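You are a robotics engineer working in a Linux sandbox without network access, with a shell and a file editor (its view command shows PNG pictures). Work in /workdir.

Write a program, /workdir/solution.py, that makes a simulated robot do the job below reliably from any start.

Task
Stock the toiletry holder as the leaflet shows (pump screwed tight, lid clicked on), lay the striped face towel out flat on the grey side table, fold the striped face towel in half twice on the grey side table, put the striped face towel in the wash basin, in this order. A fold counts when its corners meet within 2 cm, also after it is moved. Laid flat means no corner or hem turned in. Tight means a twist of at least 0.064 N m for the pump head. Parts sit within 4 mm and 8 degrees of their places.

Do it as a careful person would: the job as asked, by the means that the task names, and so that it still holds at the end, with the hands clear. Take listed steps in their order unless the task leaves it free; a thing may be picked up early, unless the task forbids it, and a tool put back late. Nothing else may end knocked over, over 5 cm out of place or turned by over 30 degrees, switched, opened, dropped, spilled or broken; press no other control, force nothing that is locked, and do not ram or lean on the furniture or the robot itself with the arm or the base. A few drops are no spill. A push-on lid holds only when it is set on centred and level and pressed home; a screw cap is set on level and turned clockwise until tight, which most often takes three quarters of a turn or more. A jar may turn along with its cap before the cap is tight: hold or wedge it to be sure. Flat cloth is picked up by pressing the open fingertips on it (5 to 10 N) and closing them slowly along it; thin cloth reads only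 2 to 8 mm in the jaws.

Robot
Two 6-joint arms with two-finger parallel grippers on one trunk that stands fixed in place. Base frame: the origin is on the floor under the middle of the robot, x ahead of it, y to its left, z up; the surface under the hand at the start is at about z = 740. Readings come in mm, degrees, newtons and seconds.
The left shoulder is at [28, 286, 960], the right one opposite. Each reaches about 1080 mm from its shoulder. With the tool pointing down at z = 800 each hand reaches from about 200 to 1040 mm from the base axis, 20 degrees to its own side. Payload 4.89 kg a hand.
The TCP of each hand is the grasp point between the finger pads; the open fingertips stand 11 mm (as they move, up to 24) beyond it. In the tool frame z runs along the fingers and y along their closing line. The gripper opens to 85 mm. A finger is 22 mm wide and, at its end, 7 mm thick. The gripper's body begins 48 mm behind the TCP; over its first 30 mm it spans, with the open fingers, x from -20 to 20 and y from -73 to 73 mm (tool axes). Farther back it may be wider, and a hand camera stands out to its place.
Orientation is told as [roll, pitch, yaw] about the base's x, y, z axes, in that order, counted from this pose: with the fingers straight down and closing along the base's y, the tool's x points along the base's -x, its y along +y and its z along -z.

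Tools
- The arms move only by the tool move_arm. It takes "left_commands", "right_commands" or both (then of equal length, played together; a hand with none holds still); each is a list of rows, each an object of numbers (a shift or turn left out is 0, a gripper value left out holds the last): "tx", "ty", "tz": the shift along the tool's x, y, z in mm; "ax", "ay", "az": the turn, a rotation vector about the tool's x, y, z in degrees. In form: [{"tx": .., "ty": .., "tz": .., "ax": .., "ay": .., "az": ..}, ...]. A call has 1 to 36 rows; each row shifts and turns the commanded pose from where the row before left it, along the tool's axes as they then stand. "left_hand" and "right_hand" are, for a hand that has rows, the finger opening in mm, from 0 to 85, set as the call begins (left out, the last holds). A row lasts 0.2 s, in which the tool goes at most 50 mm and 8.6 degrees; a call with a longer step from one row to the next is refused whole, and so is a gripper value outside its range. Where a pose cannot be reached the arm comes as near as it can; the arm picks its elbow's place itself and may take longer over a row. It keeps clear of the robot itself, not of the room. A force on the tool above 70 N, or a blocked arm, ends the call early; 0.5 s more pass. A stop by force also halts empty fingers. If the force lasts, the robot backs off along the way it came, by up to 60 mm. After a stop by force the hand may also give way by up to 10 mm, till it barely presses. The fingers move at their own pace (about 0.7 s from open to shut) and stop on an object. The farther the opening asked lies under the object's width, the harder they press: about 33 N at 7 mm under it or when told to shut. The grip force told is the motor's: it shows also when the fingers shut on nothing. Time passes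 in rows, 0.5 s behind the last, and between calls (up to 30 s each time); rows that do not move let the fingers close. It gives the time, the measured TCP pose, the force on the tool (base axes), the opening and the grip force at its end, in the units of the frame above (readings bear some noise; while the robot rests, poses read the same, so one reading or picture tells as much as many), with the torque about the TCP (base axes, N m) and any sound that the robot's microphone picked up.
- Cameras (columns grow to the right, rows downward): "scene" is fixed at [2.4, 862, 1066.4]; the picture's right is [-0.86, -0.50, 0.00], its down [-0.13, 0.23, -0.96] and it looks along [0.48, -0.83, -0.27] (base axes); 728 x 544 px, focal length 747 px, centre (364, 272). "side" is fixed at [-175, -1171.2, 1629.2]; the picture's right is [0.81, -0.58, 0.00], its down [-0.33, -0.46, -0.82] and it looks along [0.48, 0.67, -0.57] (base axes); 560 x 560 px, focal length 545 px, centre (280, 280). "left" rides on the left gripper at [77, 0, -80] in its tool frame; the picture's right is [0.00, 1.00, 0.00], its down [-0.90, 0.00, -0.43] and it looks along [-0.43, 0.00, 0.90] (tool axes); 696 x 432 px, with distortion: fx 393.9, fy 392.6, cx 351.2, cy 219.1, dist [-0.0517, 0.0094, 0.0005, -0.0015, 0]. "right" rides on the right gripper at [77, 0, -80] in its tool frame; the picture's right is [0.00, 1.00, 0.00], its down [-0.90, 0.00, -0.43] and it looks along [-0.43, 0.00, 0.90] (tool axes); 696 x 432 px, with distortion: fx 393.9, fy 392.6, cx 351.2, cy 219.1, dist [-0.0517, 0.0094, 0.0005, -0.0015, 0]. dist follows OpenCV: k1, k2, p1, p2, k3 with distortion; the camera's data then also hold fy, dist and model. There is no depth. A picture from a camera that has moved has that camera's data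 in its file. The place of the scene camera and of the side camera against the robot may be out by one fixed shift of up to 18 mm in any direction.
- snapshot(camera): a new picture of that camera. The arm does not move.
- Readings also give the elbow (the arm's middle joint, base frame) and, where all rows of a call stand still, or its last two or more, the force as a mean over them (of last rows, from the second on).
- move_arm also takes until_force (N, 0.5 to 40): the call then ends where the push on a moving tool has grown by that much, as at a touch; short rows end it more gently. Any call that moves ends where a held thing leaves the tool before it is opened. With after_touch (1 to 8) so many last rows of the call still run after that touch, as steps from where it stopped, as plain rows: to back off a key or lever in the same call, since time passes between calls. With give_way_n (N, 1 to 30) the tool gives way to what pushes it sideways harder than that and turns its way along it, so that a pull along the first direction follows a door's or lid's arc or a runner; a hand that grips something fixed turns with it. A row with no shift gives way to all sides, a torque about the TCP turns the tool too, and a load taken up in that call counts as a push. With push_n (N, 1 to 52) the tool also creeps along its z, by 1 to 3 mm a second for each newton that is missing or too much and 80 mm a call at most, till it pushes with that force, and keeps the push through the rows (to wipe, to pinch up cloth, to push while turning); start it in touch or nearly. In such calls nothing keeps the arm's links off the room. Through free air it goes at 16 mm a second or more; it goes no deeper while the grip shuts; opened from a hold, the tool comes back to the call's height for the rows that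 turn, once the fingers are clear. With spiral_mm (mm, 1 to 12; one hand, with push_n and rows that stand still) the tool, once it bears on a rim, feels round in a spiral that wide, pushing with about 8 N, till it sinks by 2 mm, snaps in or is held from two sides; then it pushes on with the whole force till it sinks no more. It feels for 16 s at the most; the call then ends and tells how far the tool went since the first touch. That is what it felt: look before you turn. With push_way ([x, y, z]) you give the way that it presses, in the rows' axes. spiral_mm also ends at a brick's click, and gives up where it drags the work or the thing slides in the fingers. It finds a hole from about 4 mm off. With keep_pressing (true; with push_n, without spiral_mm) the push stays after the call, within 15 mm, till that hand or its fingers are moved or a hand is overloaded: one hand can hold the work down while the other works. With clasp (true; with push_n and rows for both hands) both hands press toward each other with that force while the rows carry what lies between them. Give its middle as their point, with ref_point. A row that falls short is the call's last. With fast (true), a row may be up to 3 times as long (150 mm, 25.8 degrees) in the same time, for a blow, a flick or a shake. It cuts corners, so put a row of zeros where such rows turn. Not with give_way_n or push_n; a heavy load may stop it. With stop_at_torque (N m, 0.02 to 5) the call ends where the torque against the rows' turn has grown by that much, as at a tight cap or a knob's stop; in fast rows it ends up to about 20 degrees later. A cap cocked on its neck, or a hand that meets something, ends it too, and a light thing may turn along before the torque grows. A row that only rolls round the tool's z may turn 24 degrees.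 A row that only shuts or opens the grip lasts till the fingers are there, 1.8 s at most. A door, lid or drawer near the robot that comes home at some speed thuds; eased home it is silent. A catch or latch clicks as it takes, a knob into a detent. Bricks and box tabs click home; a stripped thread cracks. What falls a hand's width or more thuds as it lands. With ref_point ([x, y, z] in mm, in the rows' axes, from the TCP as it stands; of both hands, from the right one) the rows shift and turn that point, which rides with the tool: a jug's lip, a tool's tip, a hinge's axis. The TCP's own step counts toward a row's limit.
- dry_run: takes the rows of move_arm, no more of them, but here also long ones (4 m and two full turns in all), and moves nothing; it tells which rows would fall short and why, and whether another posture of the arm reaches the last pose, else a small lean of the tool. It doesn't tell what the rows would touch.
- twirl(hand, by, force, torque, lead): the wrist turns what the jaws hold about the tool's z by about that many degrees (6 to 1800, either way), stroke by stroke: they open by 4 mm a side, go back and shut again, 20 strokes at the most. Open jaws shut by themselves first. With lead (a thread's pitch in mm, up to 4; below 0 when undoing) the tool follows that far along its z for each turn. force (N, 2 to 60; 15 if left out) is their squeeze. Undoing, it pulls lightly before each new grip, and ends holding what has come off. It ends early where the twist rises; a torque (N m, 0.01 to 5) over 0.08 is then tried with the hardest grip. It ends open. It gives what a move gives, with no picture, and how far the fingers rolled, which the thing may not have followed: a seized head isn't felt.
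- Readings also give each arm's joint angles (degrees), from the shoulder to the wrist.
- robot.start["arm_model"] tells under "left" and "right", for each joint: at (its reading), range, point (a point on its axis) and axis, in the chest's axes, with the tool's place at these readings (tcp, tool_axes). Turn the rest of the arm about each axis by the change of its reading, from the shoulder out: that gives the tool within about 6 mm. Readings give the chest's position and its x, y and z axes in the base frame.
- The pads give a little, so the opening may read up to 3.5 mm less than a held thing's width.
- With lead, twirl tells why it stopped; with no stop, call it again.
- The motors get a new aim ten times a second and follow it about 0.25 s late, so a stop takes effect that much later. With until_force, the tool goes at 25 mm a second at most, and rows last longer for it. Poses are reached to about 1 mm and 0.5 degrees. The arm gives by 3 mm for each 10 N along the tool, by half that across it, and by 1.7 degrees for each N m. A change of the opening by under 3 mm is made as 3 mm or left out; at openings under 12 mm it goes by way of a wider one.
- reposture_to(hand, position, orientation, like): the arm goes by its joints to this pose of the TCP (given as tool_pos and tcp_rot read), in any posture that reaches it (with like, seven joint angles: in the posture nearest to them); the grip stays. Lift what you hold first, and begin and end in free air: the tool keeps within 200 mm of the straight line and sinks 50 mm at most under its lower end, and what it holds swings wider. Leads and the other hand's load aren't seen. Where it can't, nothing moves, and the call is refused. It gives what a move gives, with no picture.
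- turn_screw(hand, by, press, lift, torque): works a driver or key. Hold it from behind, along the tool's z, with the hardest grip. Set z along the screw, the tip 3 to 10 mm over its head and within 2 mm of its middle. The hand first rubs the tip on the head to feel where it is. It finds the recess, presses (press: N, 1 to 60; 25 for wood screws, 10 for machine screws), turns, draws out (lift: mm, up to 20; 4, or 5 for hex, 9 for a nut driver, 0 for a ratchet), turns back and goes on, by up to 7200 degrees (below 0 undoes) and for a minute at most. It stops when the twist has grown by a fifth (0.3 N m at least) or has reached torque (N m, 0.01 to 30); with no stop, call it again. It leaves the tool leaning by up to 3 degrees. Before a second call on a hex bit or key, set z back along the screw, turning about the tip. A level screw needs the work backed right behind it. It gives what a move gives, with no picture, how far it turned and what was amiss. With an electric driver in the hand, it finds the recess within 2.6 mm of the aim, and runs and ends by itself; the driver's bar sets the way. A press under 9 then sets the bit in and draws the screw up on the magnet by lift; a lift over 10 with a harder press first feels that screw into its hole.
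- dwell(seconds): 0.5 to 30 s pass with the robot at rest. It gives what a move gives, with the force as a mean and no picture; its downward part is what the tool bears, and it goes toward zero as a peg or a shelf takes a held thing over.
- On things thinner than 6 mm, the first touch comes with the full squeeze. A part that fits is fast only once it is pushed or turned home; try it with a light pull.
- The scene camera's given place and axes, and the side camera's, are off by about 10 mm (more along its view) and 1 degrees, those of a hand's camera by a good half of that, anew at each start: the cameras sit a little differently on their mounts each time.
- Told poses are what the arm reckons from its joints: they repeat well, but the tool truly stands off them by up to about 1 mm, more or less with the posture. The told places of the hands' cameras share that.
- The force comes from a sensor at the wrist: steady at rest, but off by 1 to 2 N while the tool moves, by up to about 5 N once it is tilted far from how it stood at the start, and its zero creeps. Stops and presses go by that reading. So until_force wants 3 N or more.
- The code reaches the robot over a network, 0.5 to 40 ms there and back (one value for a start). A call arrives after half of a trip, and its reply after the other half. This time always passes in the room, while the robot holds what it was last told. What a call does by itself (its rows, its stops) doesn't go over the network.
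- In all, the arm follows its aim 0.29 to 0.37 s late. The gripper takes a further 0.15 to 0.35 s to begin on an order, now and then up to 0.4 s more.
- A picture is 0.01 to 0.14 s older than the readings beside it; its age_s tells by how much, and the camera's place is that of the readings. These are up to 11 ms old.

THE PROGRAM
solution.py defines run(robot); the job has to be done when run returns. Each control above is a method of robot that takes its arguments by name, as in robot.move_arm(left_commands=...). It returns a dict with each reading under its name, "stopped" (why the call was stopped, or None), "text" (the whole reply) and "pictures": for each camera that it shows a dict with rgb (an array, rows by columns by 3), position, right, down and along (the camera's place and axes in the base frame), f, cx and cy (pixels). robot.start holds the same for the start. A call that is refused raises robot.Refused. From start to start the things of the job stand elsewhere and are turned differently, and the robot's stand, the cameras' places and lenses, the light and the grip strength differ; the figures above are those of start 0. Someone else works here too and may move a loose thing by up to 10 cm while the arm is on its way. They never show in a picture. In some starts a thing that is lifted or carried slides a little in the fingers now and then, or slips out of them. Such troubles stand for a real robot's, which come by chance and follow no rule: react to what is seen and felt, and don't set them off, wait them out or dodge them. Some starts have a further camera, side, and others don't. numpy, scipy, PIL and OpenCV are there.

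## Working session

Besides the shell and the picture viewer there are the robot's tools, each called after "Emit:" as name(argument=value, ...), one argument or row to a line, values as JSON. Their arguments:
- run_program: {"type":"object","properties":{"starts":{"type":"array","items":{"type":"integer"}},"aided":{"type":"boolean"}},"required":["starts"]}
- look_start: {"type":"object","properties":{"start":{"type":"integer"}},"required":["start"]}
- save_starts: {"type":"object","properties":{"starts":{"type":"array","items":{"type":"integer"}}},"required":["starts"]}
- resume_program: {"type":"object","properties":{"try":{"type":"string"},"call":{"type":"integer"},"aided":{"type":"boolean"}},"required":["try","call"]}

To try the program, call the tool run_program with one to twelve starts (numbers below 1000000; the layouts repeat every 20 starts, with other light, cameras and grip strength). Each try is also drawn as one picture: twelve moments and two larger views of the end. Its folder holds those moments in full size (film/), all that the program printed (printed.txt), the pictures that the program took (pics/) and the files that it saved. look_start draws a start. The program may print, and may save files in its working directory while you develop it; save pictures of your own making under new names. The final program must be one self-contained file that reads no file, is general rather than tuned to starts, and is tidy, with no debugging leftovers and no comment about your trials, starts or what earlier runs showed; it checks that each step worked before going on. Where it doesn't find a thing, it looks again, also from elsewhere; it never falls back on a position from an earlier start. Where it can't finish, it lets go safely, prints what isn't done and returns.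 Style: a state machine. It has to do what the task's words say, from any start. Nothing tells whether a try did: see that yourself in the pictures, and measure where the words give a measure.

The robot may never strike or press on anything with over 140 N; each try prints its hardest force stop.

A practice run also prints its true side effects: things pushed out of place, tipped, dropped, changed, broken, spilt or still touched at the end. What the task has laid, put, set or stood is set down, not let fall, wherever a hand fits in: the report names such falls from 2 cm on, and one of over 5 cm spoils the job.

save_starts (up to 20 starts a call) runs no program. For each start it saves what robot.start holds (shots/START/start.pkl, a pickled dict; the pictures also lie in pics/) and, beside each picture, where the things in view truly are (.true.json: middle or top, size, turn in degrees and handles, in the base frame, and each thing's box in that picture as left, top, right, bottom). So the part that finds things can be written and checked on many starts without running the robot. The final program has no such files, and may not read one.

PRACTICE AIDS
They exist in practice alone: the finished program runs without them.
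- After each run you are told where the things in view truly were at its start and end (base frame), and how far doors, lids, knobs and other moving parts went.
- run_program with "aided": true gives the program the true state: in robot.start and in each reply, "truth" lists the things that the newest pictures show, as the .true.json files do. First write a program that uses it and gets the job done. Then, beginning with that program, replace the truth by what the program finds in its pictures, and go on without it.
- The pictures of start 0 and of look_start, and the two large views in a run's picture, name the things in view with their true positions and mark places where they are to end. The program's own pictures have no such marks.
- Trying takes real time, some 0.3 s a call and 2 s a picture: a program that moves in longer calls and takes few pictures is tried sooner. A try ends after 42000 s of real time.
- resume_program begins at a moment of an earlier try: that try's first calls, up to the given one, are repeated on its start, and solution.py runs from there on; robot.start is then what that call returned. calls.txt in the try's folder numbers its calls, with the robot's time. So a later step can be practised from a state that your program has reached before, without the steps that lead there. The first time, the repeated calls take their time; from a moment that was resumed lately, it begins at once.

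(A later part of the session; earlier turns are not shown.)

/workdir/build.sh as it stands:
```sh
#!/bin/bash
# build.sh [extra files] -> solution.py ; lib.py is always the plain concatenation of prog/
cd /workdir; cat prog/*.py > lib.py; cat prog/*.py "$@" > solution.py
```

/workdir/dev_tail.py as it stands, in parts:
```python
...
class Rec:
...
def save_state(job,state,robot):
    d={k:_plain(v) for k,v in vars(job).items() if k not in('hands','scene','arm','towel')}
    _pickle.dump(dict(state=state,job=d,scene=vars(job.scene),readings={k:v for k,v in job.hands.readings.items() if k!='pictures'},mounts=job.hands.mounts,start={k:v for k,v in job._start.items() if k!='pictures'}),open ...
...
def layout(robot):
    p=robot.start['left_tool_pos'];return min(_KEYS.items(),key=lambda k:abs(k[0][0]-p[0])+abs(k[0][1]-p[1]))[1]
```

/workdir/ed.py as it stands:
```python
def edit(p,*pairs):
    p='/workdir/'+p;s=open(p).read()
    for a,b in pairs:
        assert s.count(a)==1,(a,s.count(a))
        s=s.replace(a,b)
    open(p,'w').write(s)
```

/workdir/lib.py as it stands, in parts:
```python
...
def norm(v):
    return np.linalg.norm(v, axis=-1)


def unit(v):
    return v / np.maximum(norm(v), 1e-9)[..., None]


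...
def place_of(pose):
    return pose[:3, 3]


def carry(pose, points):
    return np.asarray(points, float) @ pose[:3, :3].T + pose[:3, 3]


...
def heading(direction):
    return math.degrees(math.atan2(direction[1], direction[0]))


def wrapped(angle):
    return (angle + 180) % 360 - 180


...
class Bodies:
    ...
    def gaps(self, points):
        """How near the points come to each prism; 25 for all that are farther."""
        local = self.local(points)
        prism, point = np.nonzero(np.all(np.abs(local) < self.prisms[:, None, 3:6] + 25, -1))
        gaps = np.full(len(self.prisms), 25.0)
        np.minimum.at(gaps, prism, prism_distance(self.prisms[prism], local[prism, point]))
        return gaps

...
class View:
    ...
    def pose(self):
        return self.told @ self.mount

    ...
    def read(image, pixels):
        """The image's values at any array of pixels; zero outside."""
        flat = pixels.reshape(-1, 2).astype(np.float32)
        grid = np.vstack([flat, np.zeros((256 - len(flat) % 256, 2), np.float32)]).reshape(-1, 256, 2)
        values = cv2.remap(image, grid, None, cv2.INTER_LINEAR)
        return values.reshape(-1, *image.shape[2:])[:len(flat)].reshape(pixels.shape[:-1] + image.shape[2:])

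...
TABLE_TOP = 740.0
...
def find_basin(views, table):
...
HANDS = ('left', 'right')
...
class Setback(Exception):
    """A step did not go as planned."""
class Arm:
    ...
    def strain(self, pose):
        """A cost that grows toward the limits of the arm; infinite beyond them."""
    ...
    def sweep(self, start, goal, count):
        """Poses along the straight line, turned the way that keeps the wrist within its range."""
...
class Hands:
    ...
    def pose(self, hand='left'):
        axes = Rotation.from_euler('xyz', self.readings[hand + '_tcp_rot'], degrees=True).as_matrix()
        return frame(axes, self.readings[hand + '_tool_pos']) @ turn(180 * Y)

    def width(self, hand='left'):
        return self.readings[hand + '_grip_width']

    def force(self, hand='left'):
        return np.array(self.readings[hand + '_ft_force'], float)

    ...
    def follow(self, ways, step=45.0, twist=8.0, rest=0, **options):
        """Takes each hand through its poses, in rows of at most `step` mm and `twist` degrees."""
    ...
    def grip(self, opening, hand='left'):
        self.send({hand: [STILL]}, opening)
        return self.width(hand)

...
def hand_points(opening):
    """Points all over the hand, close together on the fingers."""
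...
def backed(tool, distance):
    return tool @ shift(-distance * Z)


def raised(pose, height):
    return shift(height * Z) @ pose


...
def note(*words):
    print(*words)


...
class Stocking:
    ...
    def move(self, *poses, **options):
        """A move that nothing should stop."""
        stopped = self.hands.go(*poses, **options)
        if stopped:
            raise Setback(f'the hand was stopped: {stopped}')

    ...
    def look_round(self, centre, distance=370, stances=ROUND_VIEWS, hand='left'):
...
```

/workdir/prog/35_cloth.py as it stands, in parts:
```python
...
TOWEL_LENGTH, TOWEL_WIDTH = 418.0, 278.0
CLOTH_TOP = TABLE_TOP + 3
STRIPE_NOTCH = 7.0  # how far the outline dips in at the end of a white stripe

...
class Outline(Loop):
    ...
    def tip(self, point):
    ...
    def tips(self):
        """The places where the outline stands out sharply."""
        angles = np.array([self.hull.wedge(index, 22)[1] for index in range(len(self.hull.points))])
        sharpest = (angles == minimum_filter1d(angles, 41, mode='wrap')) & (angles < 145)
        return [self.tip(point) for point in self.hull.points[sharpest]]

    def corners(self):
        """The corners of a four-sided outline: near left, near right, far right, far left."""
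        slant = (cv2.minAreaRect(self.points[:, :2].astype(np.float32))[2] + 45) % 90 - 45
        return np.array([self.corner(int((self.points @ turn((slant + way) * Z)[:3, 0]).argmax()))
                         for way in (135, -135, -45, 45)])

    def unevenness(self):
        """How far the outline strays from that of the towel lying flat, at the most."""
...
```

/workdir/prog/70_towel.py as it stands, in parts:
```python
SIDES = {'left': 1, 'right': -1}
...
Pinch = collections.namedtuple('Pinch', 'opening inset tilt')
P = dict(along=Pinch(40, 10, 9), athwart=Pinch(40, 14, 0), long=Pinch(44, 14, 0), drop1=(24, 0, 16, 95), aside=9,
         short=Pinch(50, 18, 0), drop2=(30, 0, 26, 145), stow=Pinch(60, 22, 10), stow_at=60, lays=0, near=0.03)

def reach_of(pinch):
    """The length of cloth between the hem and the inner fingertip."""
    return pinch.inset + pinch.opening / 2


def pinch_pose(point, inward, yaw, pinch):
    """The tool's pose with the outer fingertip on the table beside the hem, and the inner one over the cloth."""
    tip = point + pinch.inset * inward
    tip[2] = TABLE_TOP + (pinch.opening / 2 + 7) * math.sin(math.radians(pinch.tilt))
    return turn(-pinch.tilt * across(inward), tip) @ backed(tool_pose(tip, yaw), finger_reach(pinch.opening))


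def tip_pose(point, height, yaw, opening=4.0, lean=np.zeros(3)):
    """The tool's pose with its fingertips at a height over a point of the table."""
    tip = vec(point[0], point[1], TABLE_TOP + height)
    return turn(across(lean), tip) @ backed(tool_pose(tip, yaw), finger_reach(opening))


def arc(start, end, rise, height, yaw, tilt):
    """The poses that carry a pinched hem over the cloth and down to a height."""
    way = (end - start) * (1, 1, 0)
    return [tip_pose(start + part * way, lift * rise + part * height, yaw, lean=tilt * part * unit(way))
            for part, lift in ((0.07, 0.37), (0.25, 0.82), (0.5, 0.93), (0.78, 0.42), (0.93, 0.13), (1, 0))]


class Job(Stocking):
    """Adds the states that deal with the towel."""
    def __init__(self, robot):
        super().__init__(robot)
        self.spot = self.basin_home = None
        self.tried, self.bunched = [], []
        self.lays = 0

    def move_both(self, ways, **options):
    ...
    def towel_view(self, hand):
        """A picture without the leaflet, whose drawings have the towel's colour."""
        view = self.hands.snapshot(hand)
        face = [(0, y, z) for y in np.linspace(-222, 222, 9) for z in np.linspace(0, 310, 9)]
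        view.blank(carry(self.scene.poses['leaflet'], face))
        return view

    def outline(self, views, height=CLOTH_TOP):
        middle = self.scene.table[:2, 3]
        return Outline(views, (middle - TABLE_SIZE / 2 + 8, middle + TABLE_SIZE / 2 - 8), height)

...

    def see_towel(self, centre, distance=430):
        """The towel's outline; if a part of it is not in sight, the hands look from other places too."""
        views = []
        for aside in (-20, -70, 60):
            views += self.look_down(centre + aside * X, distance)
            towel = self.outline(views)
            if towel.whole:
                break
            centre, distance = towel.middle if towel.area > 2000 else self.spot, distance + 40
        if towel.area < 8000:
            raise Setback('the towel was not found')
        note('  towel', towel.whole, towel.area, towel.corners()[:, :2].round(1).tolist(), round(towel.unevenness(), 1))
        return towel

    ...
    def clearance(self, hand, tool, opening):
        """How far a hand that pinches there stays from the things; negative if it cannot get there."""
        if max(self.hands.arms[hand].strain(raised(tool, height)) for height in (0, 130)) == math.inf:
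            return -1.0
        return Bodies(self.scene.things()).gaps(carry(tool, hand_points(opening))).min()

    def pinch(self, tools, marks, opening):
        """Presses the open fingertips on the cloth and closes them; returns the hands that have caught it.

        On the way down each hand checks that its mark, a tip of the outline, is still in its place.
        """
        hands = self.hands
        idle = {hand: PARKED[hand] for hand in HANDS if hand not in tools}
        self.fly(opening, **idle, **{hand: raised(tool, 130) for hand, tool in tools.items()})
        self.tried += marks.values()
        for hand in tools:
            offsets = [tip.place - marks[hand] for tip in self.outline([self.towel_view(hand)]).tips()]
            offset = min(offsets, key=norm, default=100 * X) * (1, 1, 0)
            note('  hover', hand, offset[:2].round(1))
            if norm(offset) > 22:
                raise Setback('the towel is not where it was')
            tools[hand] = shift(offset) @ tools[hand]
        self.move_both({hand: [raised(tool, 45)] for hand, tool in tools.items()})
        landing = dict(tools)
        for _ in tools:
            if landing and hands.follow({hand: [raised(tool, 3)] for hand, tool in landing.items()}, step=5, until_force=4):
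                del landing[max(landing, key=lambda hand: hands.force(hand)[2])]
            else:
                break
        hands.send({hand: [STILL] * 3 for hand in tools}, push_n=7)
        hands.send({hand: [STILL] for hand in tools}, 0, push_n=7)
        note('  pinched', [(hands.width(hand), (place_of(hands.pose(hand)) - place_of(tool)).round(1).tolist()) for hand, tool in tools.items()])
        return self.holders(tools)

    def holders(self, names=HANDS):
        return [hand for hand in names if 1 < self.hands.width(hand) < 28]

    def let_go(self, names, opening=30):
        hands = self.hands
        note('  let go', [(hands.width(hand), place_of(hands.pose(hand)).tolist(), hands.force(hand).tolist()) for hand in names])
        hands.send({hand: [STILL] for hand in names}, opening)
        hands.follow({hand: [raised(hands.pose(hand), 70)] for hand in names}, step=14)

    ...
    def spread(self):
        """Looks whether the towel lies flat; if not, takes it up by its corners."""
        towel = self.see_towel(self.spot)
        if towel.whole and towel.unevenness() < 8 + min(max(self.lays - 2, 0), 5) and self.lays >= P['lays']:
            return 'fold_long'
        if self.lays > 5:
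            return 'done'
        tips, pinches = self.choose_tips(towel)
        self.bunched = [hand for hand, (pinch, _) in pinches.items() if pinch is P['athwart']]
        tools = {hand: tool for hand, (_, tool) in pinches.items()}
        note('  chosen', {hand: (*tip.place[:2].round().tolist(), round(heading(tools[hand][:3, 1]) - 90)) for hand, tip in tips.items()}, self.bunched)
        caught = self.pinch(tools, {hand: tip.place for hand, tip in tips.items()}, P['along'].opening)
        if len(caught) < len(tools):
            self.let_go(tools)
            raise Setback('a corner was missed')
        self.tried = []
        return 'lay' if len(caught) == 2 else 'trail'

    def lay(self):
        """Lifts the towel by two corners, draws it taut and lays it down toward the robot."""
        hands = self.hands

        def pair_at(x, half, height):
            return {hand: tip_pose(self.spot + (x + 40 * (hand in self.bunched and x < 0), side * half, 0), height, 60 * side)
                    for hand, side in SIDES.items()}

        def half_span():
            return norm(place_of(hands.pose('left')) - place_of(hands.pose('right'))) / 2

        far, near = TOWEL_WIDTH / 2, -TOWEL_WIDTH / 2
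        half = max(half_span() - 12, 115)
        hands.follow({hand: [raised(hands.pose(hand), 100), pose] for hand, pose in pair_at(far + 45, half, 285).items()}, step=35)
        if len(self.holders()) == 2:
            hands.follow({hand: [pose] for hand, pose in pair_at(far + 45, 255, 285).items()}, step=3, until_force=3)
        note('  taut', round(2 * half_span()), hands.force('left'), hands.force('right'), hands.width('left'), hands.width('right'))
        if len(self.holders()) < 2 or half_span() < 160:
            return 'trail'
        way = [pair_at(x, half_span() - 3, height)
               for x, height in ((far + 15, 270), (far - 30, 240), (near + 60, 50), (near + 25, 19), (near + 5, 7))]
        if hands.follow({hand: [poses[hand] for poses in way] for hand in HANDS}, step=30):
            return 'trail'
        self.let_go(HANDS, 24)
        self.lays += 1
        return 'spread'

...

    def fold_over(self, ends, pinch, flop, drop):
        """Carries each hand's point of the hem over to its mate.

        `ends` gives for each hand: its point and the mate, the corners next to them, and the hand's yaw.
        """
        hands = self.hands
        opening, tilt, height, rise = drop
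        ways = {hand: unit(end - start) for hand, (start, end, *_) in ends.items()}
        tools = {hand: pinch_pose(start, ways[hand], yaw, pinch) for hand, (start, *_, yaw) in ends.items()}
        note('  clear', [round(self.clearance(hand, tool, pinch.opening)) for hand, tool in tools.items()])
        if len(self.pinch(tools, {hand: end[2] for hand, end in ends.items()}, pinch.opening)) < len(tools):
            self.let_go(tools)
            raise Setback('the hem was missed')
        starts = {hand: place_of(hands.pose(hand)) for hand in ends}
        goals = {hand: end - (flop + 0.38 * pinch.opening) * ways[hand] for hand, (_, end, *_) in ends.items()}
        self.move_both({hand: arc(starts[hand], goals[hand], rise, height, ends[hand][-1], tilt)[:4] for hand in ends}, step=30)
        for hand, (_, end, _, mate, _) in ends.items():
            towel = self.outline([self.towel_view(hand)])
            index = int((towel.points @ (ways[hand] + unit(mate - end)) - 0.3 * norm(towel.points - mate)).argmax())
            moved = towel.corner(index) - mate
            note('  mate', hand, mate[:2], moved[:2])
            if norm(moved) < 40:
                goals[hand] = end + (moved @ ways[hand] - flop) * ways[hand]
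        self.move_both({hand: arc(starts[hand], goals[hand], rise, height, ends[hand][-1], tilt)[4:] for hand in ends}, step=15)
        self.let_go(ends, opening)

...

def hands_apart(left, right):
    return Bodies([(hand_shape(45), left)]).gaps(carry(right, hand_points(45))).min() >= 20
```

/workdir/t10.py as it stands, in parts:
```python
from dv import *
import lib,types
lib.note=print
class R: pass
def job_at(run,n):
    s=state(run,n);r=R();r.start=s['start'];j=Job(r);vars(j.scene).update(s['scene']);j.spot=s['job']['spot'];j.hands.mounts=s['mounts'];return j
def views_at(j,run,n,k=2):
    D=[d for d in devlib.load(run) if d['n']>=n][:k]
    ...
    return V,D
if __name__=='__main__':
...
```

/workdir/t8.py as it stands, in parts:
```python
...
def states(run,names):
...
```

```bash
cd /workdir; export OMP_NUM_THREADS=1 OPENBLAS_NUM_THREADS=1; python - <<'E'
from ed import edit
import re
s=open('prog/70_towel.py').read()
a=s.index("    def fold_over(");b=s.index("def hands_apart")
s=s[:a]+'''    def fold_over(self, ends, pinch, flop, drop, level):
        """Carries each hand's point of the hem over to its mate.

        `ends` gives for each hand: its point and the mate, the corners next to them, and the hand's yaw.
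        """
        hands = self.hands
        opening, tilt, height, rise = drop
        ways = {hand: unit(end - start) for hand, (start, end, *_) in ends.items()}
        tools = {hand: pinch_pose(start, ways[hand], yaw, pinch) for hand, (start, *_, yaw) in ends.items()}
        note('  clear', [round(self.clearance(hand, tool, pinch.opening)) for hand, tool in tools.items()])
        if len(self.pinch(tools, {hand: end[2] for hand, end in ends.items()}, pinch.opening, level)) < len(tools):
            self.let_go(tools)
            raise Setback('the hem was missed')
        starts = {hand: place_of(hands.pose(hand)) for hand in ends}
        goals = {hand: end - (flop + 0.38 * pinch.opening) * ways[hand] for hand, (_, end, *_) in ends.items()}
        self.move_both({hand: arc(starts[hand], goals[hand], rise, height, ends[hand][-1], tilt)[:4] for hand in ends}, step=30)
        for hand, (_, end, _, mate, _) in ends.items():
            points = self.outline([self.towel_view(hand)], level).points - mate
            ahead, aside = points @ ways[hand], points @ unit(end - mate - (end - mate) @ ways[hand] * ways[hand])
            hem = ahead[(np.abs(ahead) < 45) & (aside > 18) & (aside < 60)]
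            note('  mate', hand, mate[:2], len(hem), len(hem) and (np.median(hem) * ways[hand])[:2])
            if len(hem) > 20:
                goals[hand] = end + (np.median(hem) - (end - mate) @ ways[hand] - flop) * ways[hand]
        self.move_both({hand: arc(starts[hand], goals[hand], rise, height, ends[hand][-1], tilt)[4:] for hand in ends}, step=15)
        self.let_go(ends, opening)

    def fold_long(self):
        """Lays the far hem on the near one."""
        near_left, near_right, far_right, far_left = self.see_towel(self.spot).corners()
        hem = unit(far_left + near_left - far_right - near_right)
        middle = (near_left + near_right) / 2 - P['aside'] * hem
        half = norm(far_left - far_right) / 2 - 16
        ends = {}
        for hand, far, near in (('left', far_left, near_left), ('right', far_right, near_right)):
            side = SIDES[hand]
            ends[hand] = far - 16 * side * hem, middle + side * half * unit(near_left - near_right), far, near, heading(hem) - 90 + 90 * side
        self.fold_over(ends, P['long'], reach_of(P['long']), P['drop1'], CLOTH_TOP)
        return 'fold_short'

    def fold_short(self):
        """Lays the left end on the right one."""
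        near_left, near_right, far_right, far_left = self.see_towel(self.spot - 68 * X, 350, FOLDED_TOP).corners()
        along = unit(near_right - near_left)
        start, end = near_left + 64 * unit(far_left - near_left), near_right + 68 * unit(far_right - near_right)
        yaw = heading(along) + 90
        poses = arc(start, end, P['drop2'][3], P['drop2'][2], yaw, P['drop2'][1])
        strains = {hand: max(self.hands.arms[hand].strain(pose) for pose in poses) for hand in HANDS}
        note('  strains', strains)
        hand = min(strains, key=lambda hand: strains[hand] + (hand == 'right'))
        self.fold_over({hand: (start, end, near_left, near_right, yaw)}, P['short'], P['flop2'], P['drop2'], FOLDED_TOP)
        return 'stow'

    def take_packet(self, towel, outward):
        """Pinches the folded towel at its hems, so that its layers stay together, and lifts it."""
        stack, other, *crease = np.roll(towel.corners(), -round((heading(outward) + 180) % 360 / 90), 0)
        inward = unit(sum(crease) - stack - other)
        start, yaw = stack + P['stow_at'] * unit(other - stack), wrapped(heading(inward) - 90)
        tools = {'right': pinch_pose(start, inward, yaw, P['stow'])}
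        note('  clear', round(self.clearance('right', tools['right'], P['stow'].opening)))
        if not self.pinch(tools, {'right': stack}, P['stow'].opening, PACKET_TOP):
            raise Setback('the hems were missed')
        start = place_of(self.hands.pose('right'))
        self.move_both({'right': [tip_pose(start + run * inward, height, yaw) for run, height in ((8, 50), (50, 130), (80, 190), (80, 240))]}, step=30)

    def packet_way(self, place, outward):
        """The poses that draw the hanging towel down on a place, with its hems pointing `outward`."""
        hang, last, height, drag = P['lean']
        way = [(-85, 240, hang), (-90, 180, hang), (-80, 155, hang), (-40, 105, hang), (-12, 68, (hang + last) / 2), (8, height + 14, last), (drag, height, last)]
        return [tip_pose(place + run * outward, height + 4, heading(outward) + 90, 14, lean * outward) for run, height, lean in way]

    def stow(self):
        """Lays the folded towel lengthwise in the basin."""
        scene, hands = self.scene, self.hands
        if self.outward is None:
            towel = self.see_towel(self.spot - (68, 150, 0), 350, PACKET_TOP)
            basin, share = find_basin(towel.views + self.look_round(place_of(scene.poses['basin']), 400, [(0, 15)], 'right'), scene.table)
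            note('  basin', place_of(basin), heading(basin[:3, 0]), share)
            scene.poses['basin'] = basin
            self.take_packet(towel, -Y)
        else:
            basin = scene.poses['basin']
            self.take_packet(self.outline(self.look_round(place_of(basin), 330, [(0, 15)], 'right'), PACKET_TOP + 4), self.outward)
        bodies = scene.bodies('basin')

        def cost(outward):
            way = self.packet_way(place_of(basin), outward)
            gap = min(bodies.gaps(carry(pose, hand_points(40))).min() for pose in way)
            note('  way', outward, [round(hands.arms['right'].strain(pose), 1) for pose in way], gap)
            return max(map(hands.arms['right'].strain, way)) + max(12 - gap, 0)

        if self.outward is None:
            self.outward = min((-basin[:3, 0], basin[:3, 0]), key=cost)
        way = self.packet_way(place_of(basin), self.outward)
        self.move(*hands.arms['right'].sweep(hands.pose('right'), way[0], 4), hand='right', step=30, rest=3)
        self.move_both({'right': way[1:]}, step=22)
        note('  let go', hands.width('right'), place_of(hands.pose('right')), hands.force('right'))
        hands.grip(P['stow_open'], 'right')
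        away = backed(way[-1], P['back'][0])
        self.move_both({'right': [raised(away, P['back'][1]), raised(away, 110)]}, step=12)
        return 'finish'

    def finish(self):
        basin = self.scene.poses['basin']
        views = self.look_round(place_of(basin), 300, [(0, 20)], 'right')
        return 'done'


'''+s[b:]
open('prog/70_towel.py','w').write(s)
edit('prog/70_towel.py',
("short=Pinch(50, 18, 0), drop2=(30, 0, 26, 145), stow=Pinch(60, 22, 10), stow_at=60, lays=0, near=0.03)",
 "short=Pinch(50, 16, 6), flop2=30, drop2=(30, 20, 28, 145), stow=Pinch(60, 22, 20), stow_at=60, lays=0, near=0.03,\n         lean=(45, 45, 28, 25), stow_open=40, back=(25, 30), brush=0)"),
("self.spot = self.basin_home = None","self.spot = self.basin_home = self.outward = None"),
("def see_towel(self, centre, distance=430):","def see_towel(self, centre, distance=430, level=CLOTH_TOP):"),
("towel = self.outline(views)\n","towel = self.outline(views, level)\n"),
("def pinch(self, tools, marks, opening):","def pinch(self, tools, marks, opening, level=CLOTH_TOP):"),
("self.outline([self.towel_view(hand)]).tips()]","self.outline([self.towel_view(hand)], level).tips()]"),
("offsets = [tip.place - marks[hand] for","offsets = [(tip.place - marks[hand]) * (1, 1, 0) for"),
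("default=100 * X) * (1, 1, 0)","default=100 * X)"),
("towel.unevenness() < 8 + min(max(self.lays - 2, 0), 5)","towel.unevenness() < 10 + min(max(self.lays - 3, 0), 3)"),
("""        way = [pair_at(x, half_span() - 3, height)
               for x, height in ((far + 15, 270), (far - 30, 240), (near + 60, 50), (near + 25, 19), (near + 5, 7))]
""","""        way = []
        if P['brush']:
            turning = max(near + 50, 400 - self.spot[0])
            way = [(far + 15, 265), (far - 30, P['brush']), (turning + 40, P['brush']), (turning, 310), (far + 45, 300), (far + 45, 285)]
        way += [(far + 15, 270), (far - 30, 240), (near + 60, 50), (near + 25, 19), (near + 5, 7)]
        way = [pair_at(x, half_span() - 3, height) for x, height in way]
"""),
("""        if len(self.holders()) == 2:
            hands.follow({hand: [pose] for hand, pose in pair_at(far + 45, 255, 285).items()}, step=3, until_force=3)
""","""        for _ in range(3):
            if len(self.holders()) == 2 and hands.force('right')[1] - hands.force('left')[1] < P.get('pull', 5):
                hands.follow({hand: [pose] for hand, pose in pair_at(far + 45, 255, 285).items()}, step=3, until_force=3)
                note('  stretched', round(2 * half_span()), hands.force('left'), hands.force('right'))
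"""),
)
edit('prog/35_cloth.py',("CLOTH_TOP = TABLE_TOP + 3\n","CLOTH_TOP, FOLDED_TOP, PACKET_TOP = TABLE_TOP + 3, TABLE_TOP + 10, TABLE_TOP + 16\n"))
E
grep -h taut runs/019_start*/notes.txt | head -32
```

```text
  taut 387 [-0.2 -2.4 -0.4] [0.9 1.7 0.1] 2.3 4.3
  taut 377 [-0.1 -4.3  0.1] [0.8 3.5 0. ] 2.3 2.3
  taut 473 [-0.3 -2.   0. ] [ 0.3  1.6 -0.2] 2.3 4.0
  taut 455 [-0.4 -2.4 -0.1] [0.4 1.8 0. ] 4.0 3.6
  taut 374 [-0.1 -1.7  0.2] [ 0.   2.3 -0.8] 2.4 2.8
  taut 400 [-0.5 -2.3 -0.3] [ 0.4  2.4 -0.3] 2.4 2.8
  taut 373 [ 0.  -2.  -0.2] [ 0.1  2.1 -0.6] 2.3 2.9
  taut 401 [ 0.1 -1.9 -0.7] [-0.6  1.7 -0.7] 5.2 3.6
  taut 394 [-0.2 -1.1 -0.8] [0.3 1.  0.6] 4.4 3.6
  taut 403 [ 0.3 -1.8 -0.8] [-0.5  1.5  0.4] 2.9 2.3
  taut 375 [ 0.5 -2.4  0. ] [ 0.   1.6 -0.4] 2.4 2.8
  taut 399 [ 0.4 -2.8 -0.3] [0.5 1.6 0.3] 2.4 2.8
  taut 378 [-0.2  0.4 -0.2] [ 0.2  0.1 -0.9] 2.8 3.1
  taut 411 [-0.2 -2.1 -0.4] [ 0.2  1.8 -0.3] 2.8 2.8
  taut 393 [-0.7 -2.  -0.6] [-0.1  2.2 -0.5] 2.4 3.1
  taut 372 [-0.7 -2.  -0.6] [ 0.4  1.7 -0.7] 2.3 3.6
  taut 393 [-0.4 -2.3 -0.8] [ 0.5  2.8 -0.5] 2.3 3.2
  taut 410 [ 0.2 -1.  -0.6] [-0.3  1.3 -0.4] 2.2 3.7
  taut 398 [ 0.2 -2.9  0.2] [ 0.1  2.7 -0.1] 2.2 3.3
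  taut 408 [-0.8 -2.7  0.1] [ 0.6  2.9 -0.6] 3.3 3.7
  taut 379 [-0.1 -2.   0.5] [-0.2  1.8 -0.5] 2.4 2.7
  taut 392 [ 0.  -2.5  0. ] [0. 2. 0.] 2.7 2.7
  taut 376 [-0.7 -2.3  0.5] [ 0.3  1.8 -0.7] 2.9 3.1
  taut 399 [-0.2 -2.7  0.4] [0.  1.9 0. ] 2.3 3.1
  taut 374 [-0.4 -2.7  0.3] [ 0.4  2.  -0.6] 2.5 2.8
  taut 392 [-0.4 -2.4 -0.4] [ 0.2  1.7 -0.1] 2.5 3.2
  taut 374 [ 0.  -1.9  0.6] [0.2 2.2 0.3] 2.4 2.8
  taut 396 [ 0.3 -2.5 -0.3] [-0.1  2.1  0.2] 2.4 3.1
  taut 355 [-0.4 -1.2  0.1] [ 0.6  1.6 -0.9] 2.4 2.8
  taut 366 [ 0.4 -5.4  0. ] [ 0.1  5.7 -0.8] 2.4 4.3
  taut 406 [-0.2 -1.9 -0.4] [ 0.2  2.1 -0.4] 3.2 2.8
```

```bash
cd /workdir; export OMP_NUM_THREADS=1 OPENBLAS_NUM_THREADS=1; sed -i "s/P.get('pull', 5)/2.5/" prog/70_towel.py; cat > x.py <<'E'
def corners_now(job):
    t=[t for t in job.hands.readings.get('truth',[]) if t['name']=='striped face towel']
    return np.array(t[0]['own_corners']) if t else None
def report(job,label):
    c=corners_now(job)
    if c is None: return 0
    s=max(norm(a[:2]-b[:2]) for a in c for b in c)
    note('  >>',label,' '.join(f'({p[0]:.0f},{p[1]:.0f},{p[2]-740:.0f})' for p in c),'spread',round(s));return s
def loop(job,robot,state,until=('done',),most=5):
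    setbacks=0;stows=0
    while state not in until:
        save_state(job,state,robot);note('==',state,job.part,robot.n,job.hands.readings['time'])
        try:
            old=state;state=getattr(job,state)()
            if old in('lay','trail','fold_long','fold_short','stow'): s=report(job,old)
            if old=='stow':
                stows+=1
                if stows<P['stows'] and s<50: state='stow'
        except Setback as e:
            print(state,e);note('!!',e);setbacks+=1
            if setbacks>=most or state in('stow','finish','fold_short'):break
            if job.holders(): job.let_go(job.holders())
            state='spread'
        except Exception as e:
            note(_tb.format_exc());print(state,repr(e));break
        if state in('take','screw','press') or state=='survey' and 'holder' in job.scene.poses: state='map_towel'
    save_state(job,state,robot)
S={1:dict(stow=Pinch(60,22,20),lean=(45,45,28,25)),
2:dict(stow=Pinch(60,22,20),lean=(75,45,28,25)),
3:dict(stow=Pinch(60,22,20),lean=(75,25,24,25),back=(0,30)),
4:dict(stow=Pinch(50,16,22),lean=(45,45,28,25)),
5:dict(stow=Pinch(44,12,25),lean=(70,35,26,25)),
6:dict(stow=Pinch(70,28,16),lean=(60,45,30,20),stow_open=50)}
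small=dict(short=Pinch(44,14,6),flop2=25)
V={0:(1,215,{}),1:(2,0,small),8:(3,215,small),11:(4,215,{}),6:(5,0,{}),9:(6,215,small),10:(1,0,small),12:(2,200,{}),13:(3,0,{}),15:(4,200,small),18:(5,200,small),19:(6,200,{})}
def run(robot):
    v=V[layout(robot)]
    P.update(S[v[0]],brush=v[1],stows=3,**v[2])
    robot=Rec(robot);job=Job(robot);job._start={k:v for k,v in robot.start.items() if k!='pictures'}
    loop(job,robot,'map_table')
E
./build.sh dev_tail.py x.py; cat > t16.py <<'E'
from t8 import *
run='019_start5';n=states(run,('stow',))[0][1];j=job_at(run,n);V,D=views_at(j,run,n+1);o=j.outline(V,PACKET_TOP)
print(o.corners())
for out in (-Y,X,-X,Y): print(out,np.roll(o.corners(), -round((heading(out) + 180) % 360 / 90), 0)[:2,:2].round().tolist())
E
python t16.py
```

```text
[[ 399.3    12.77  756.  ]
 [ 403.1  -196.5   756.  ]
 [ 541.83 -197.26  756.  ]
 [ 543.27    2.38  756.  ]]
[-0. -1. -0.] [[403.0, -196.0], [542.0, -197.0]]
[1. 0. 0.] [[542.0, -197.0], [543.0, 2.0]]
[-1. -0. -0.] [[399.0, 13.0], [403.0, -196.0]]
[0. 1. 0.] [[543.0, 2.0], [399.0, 13.0]]
```

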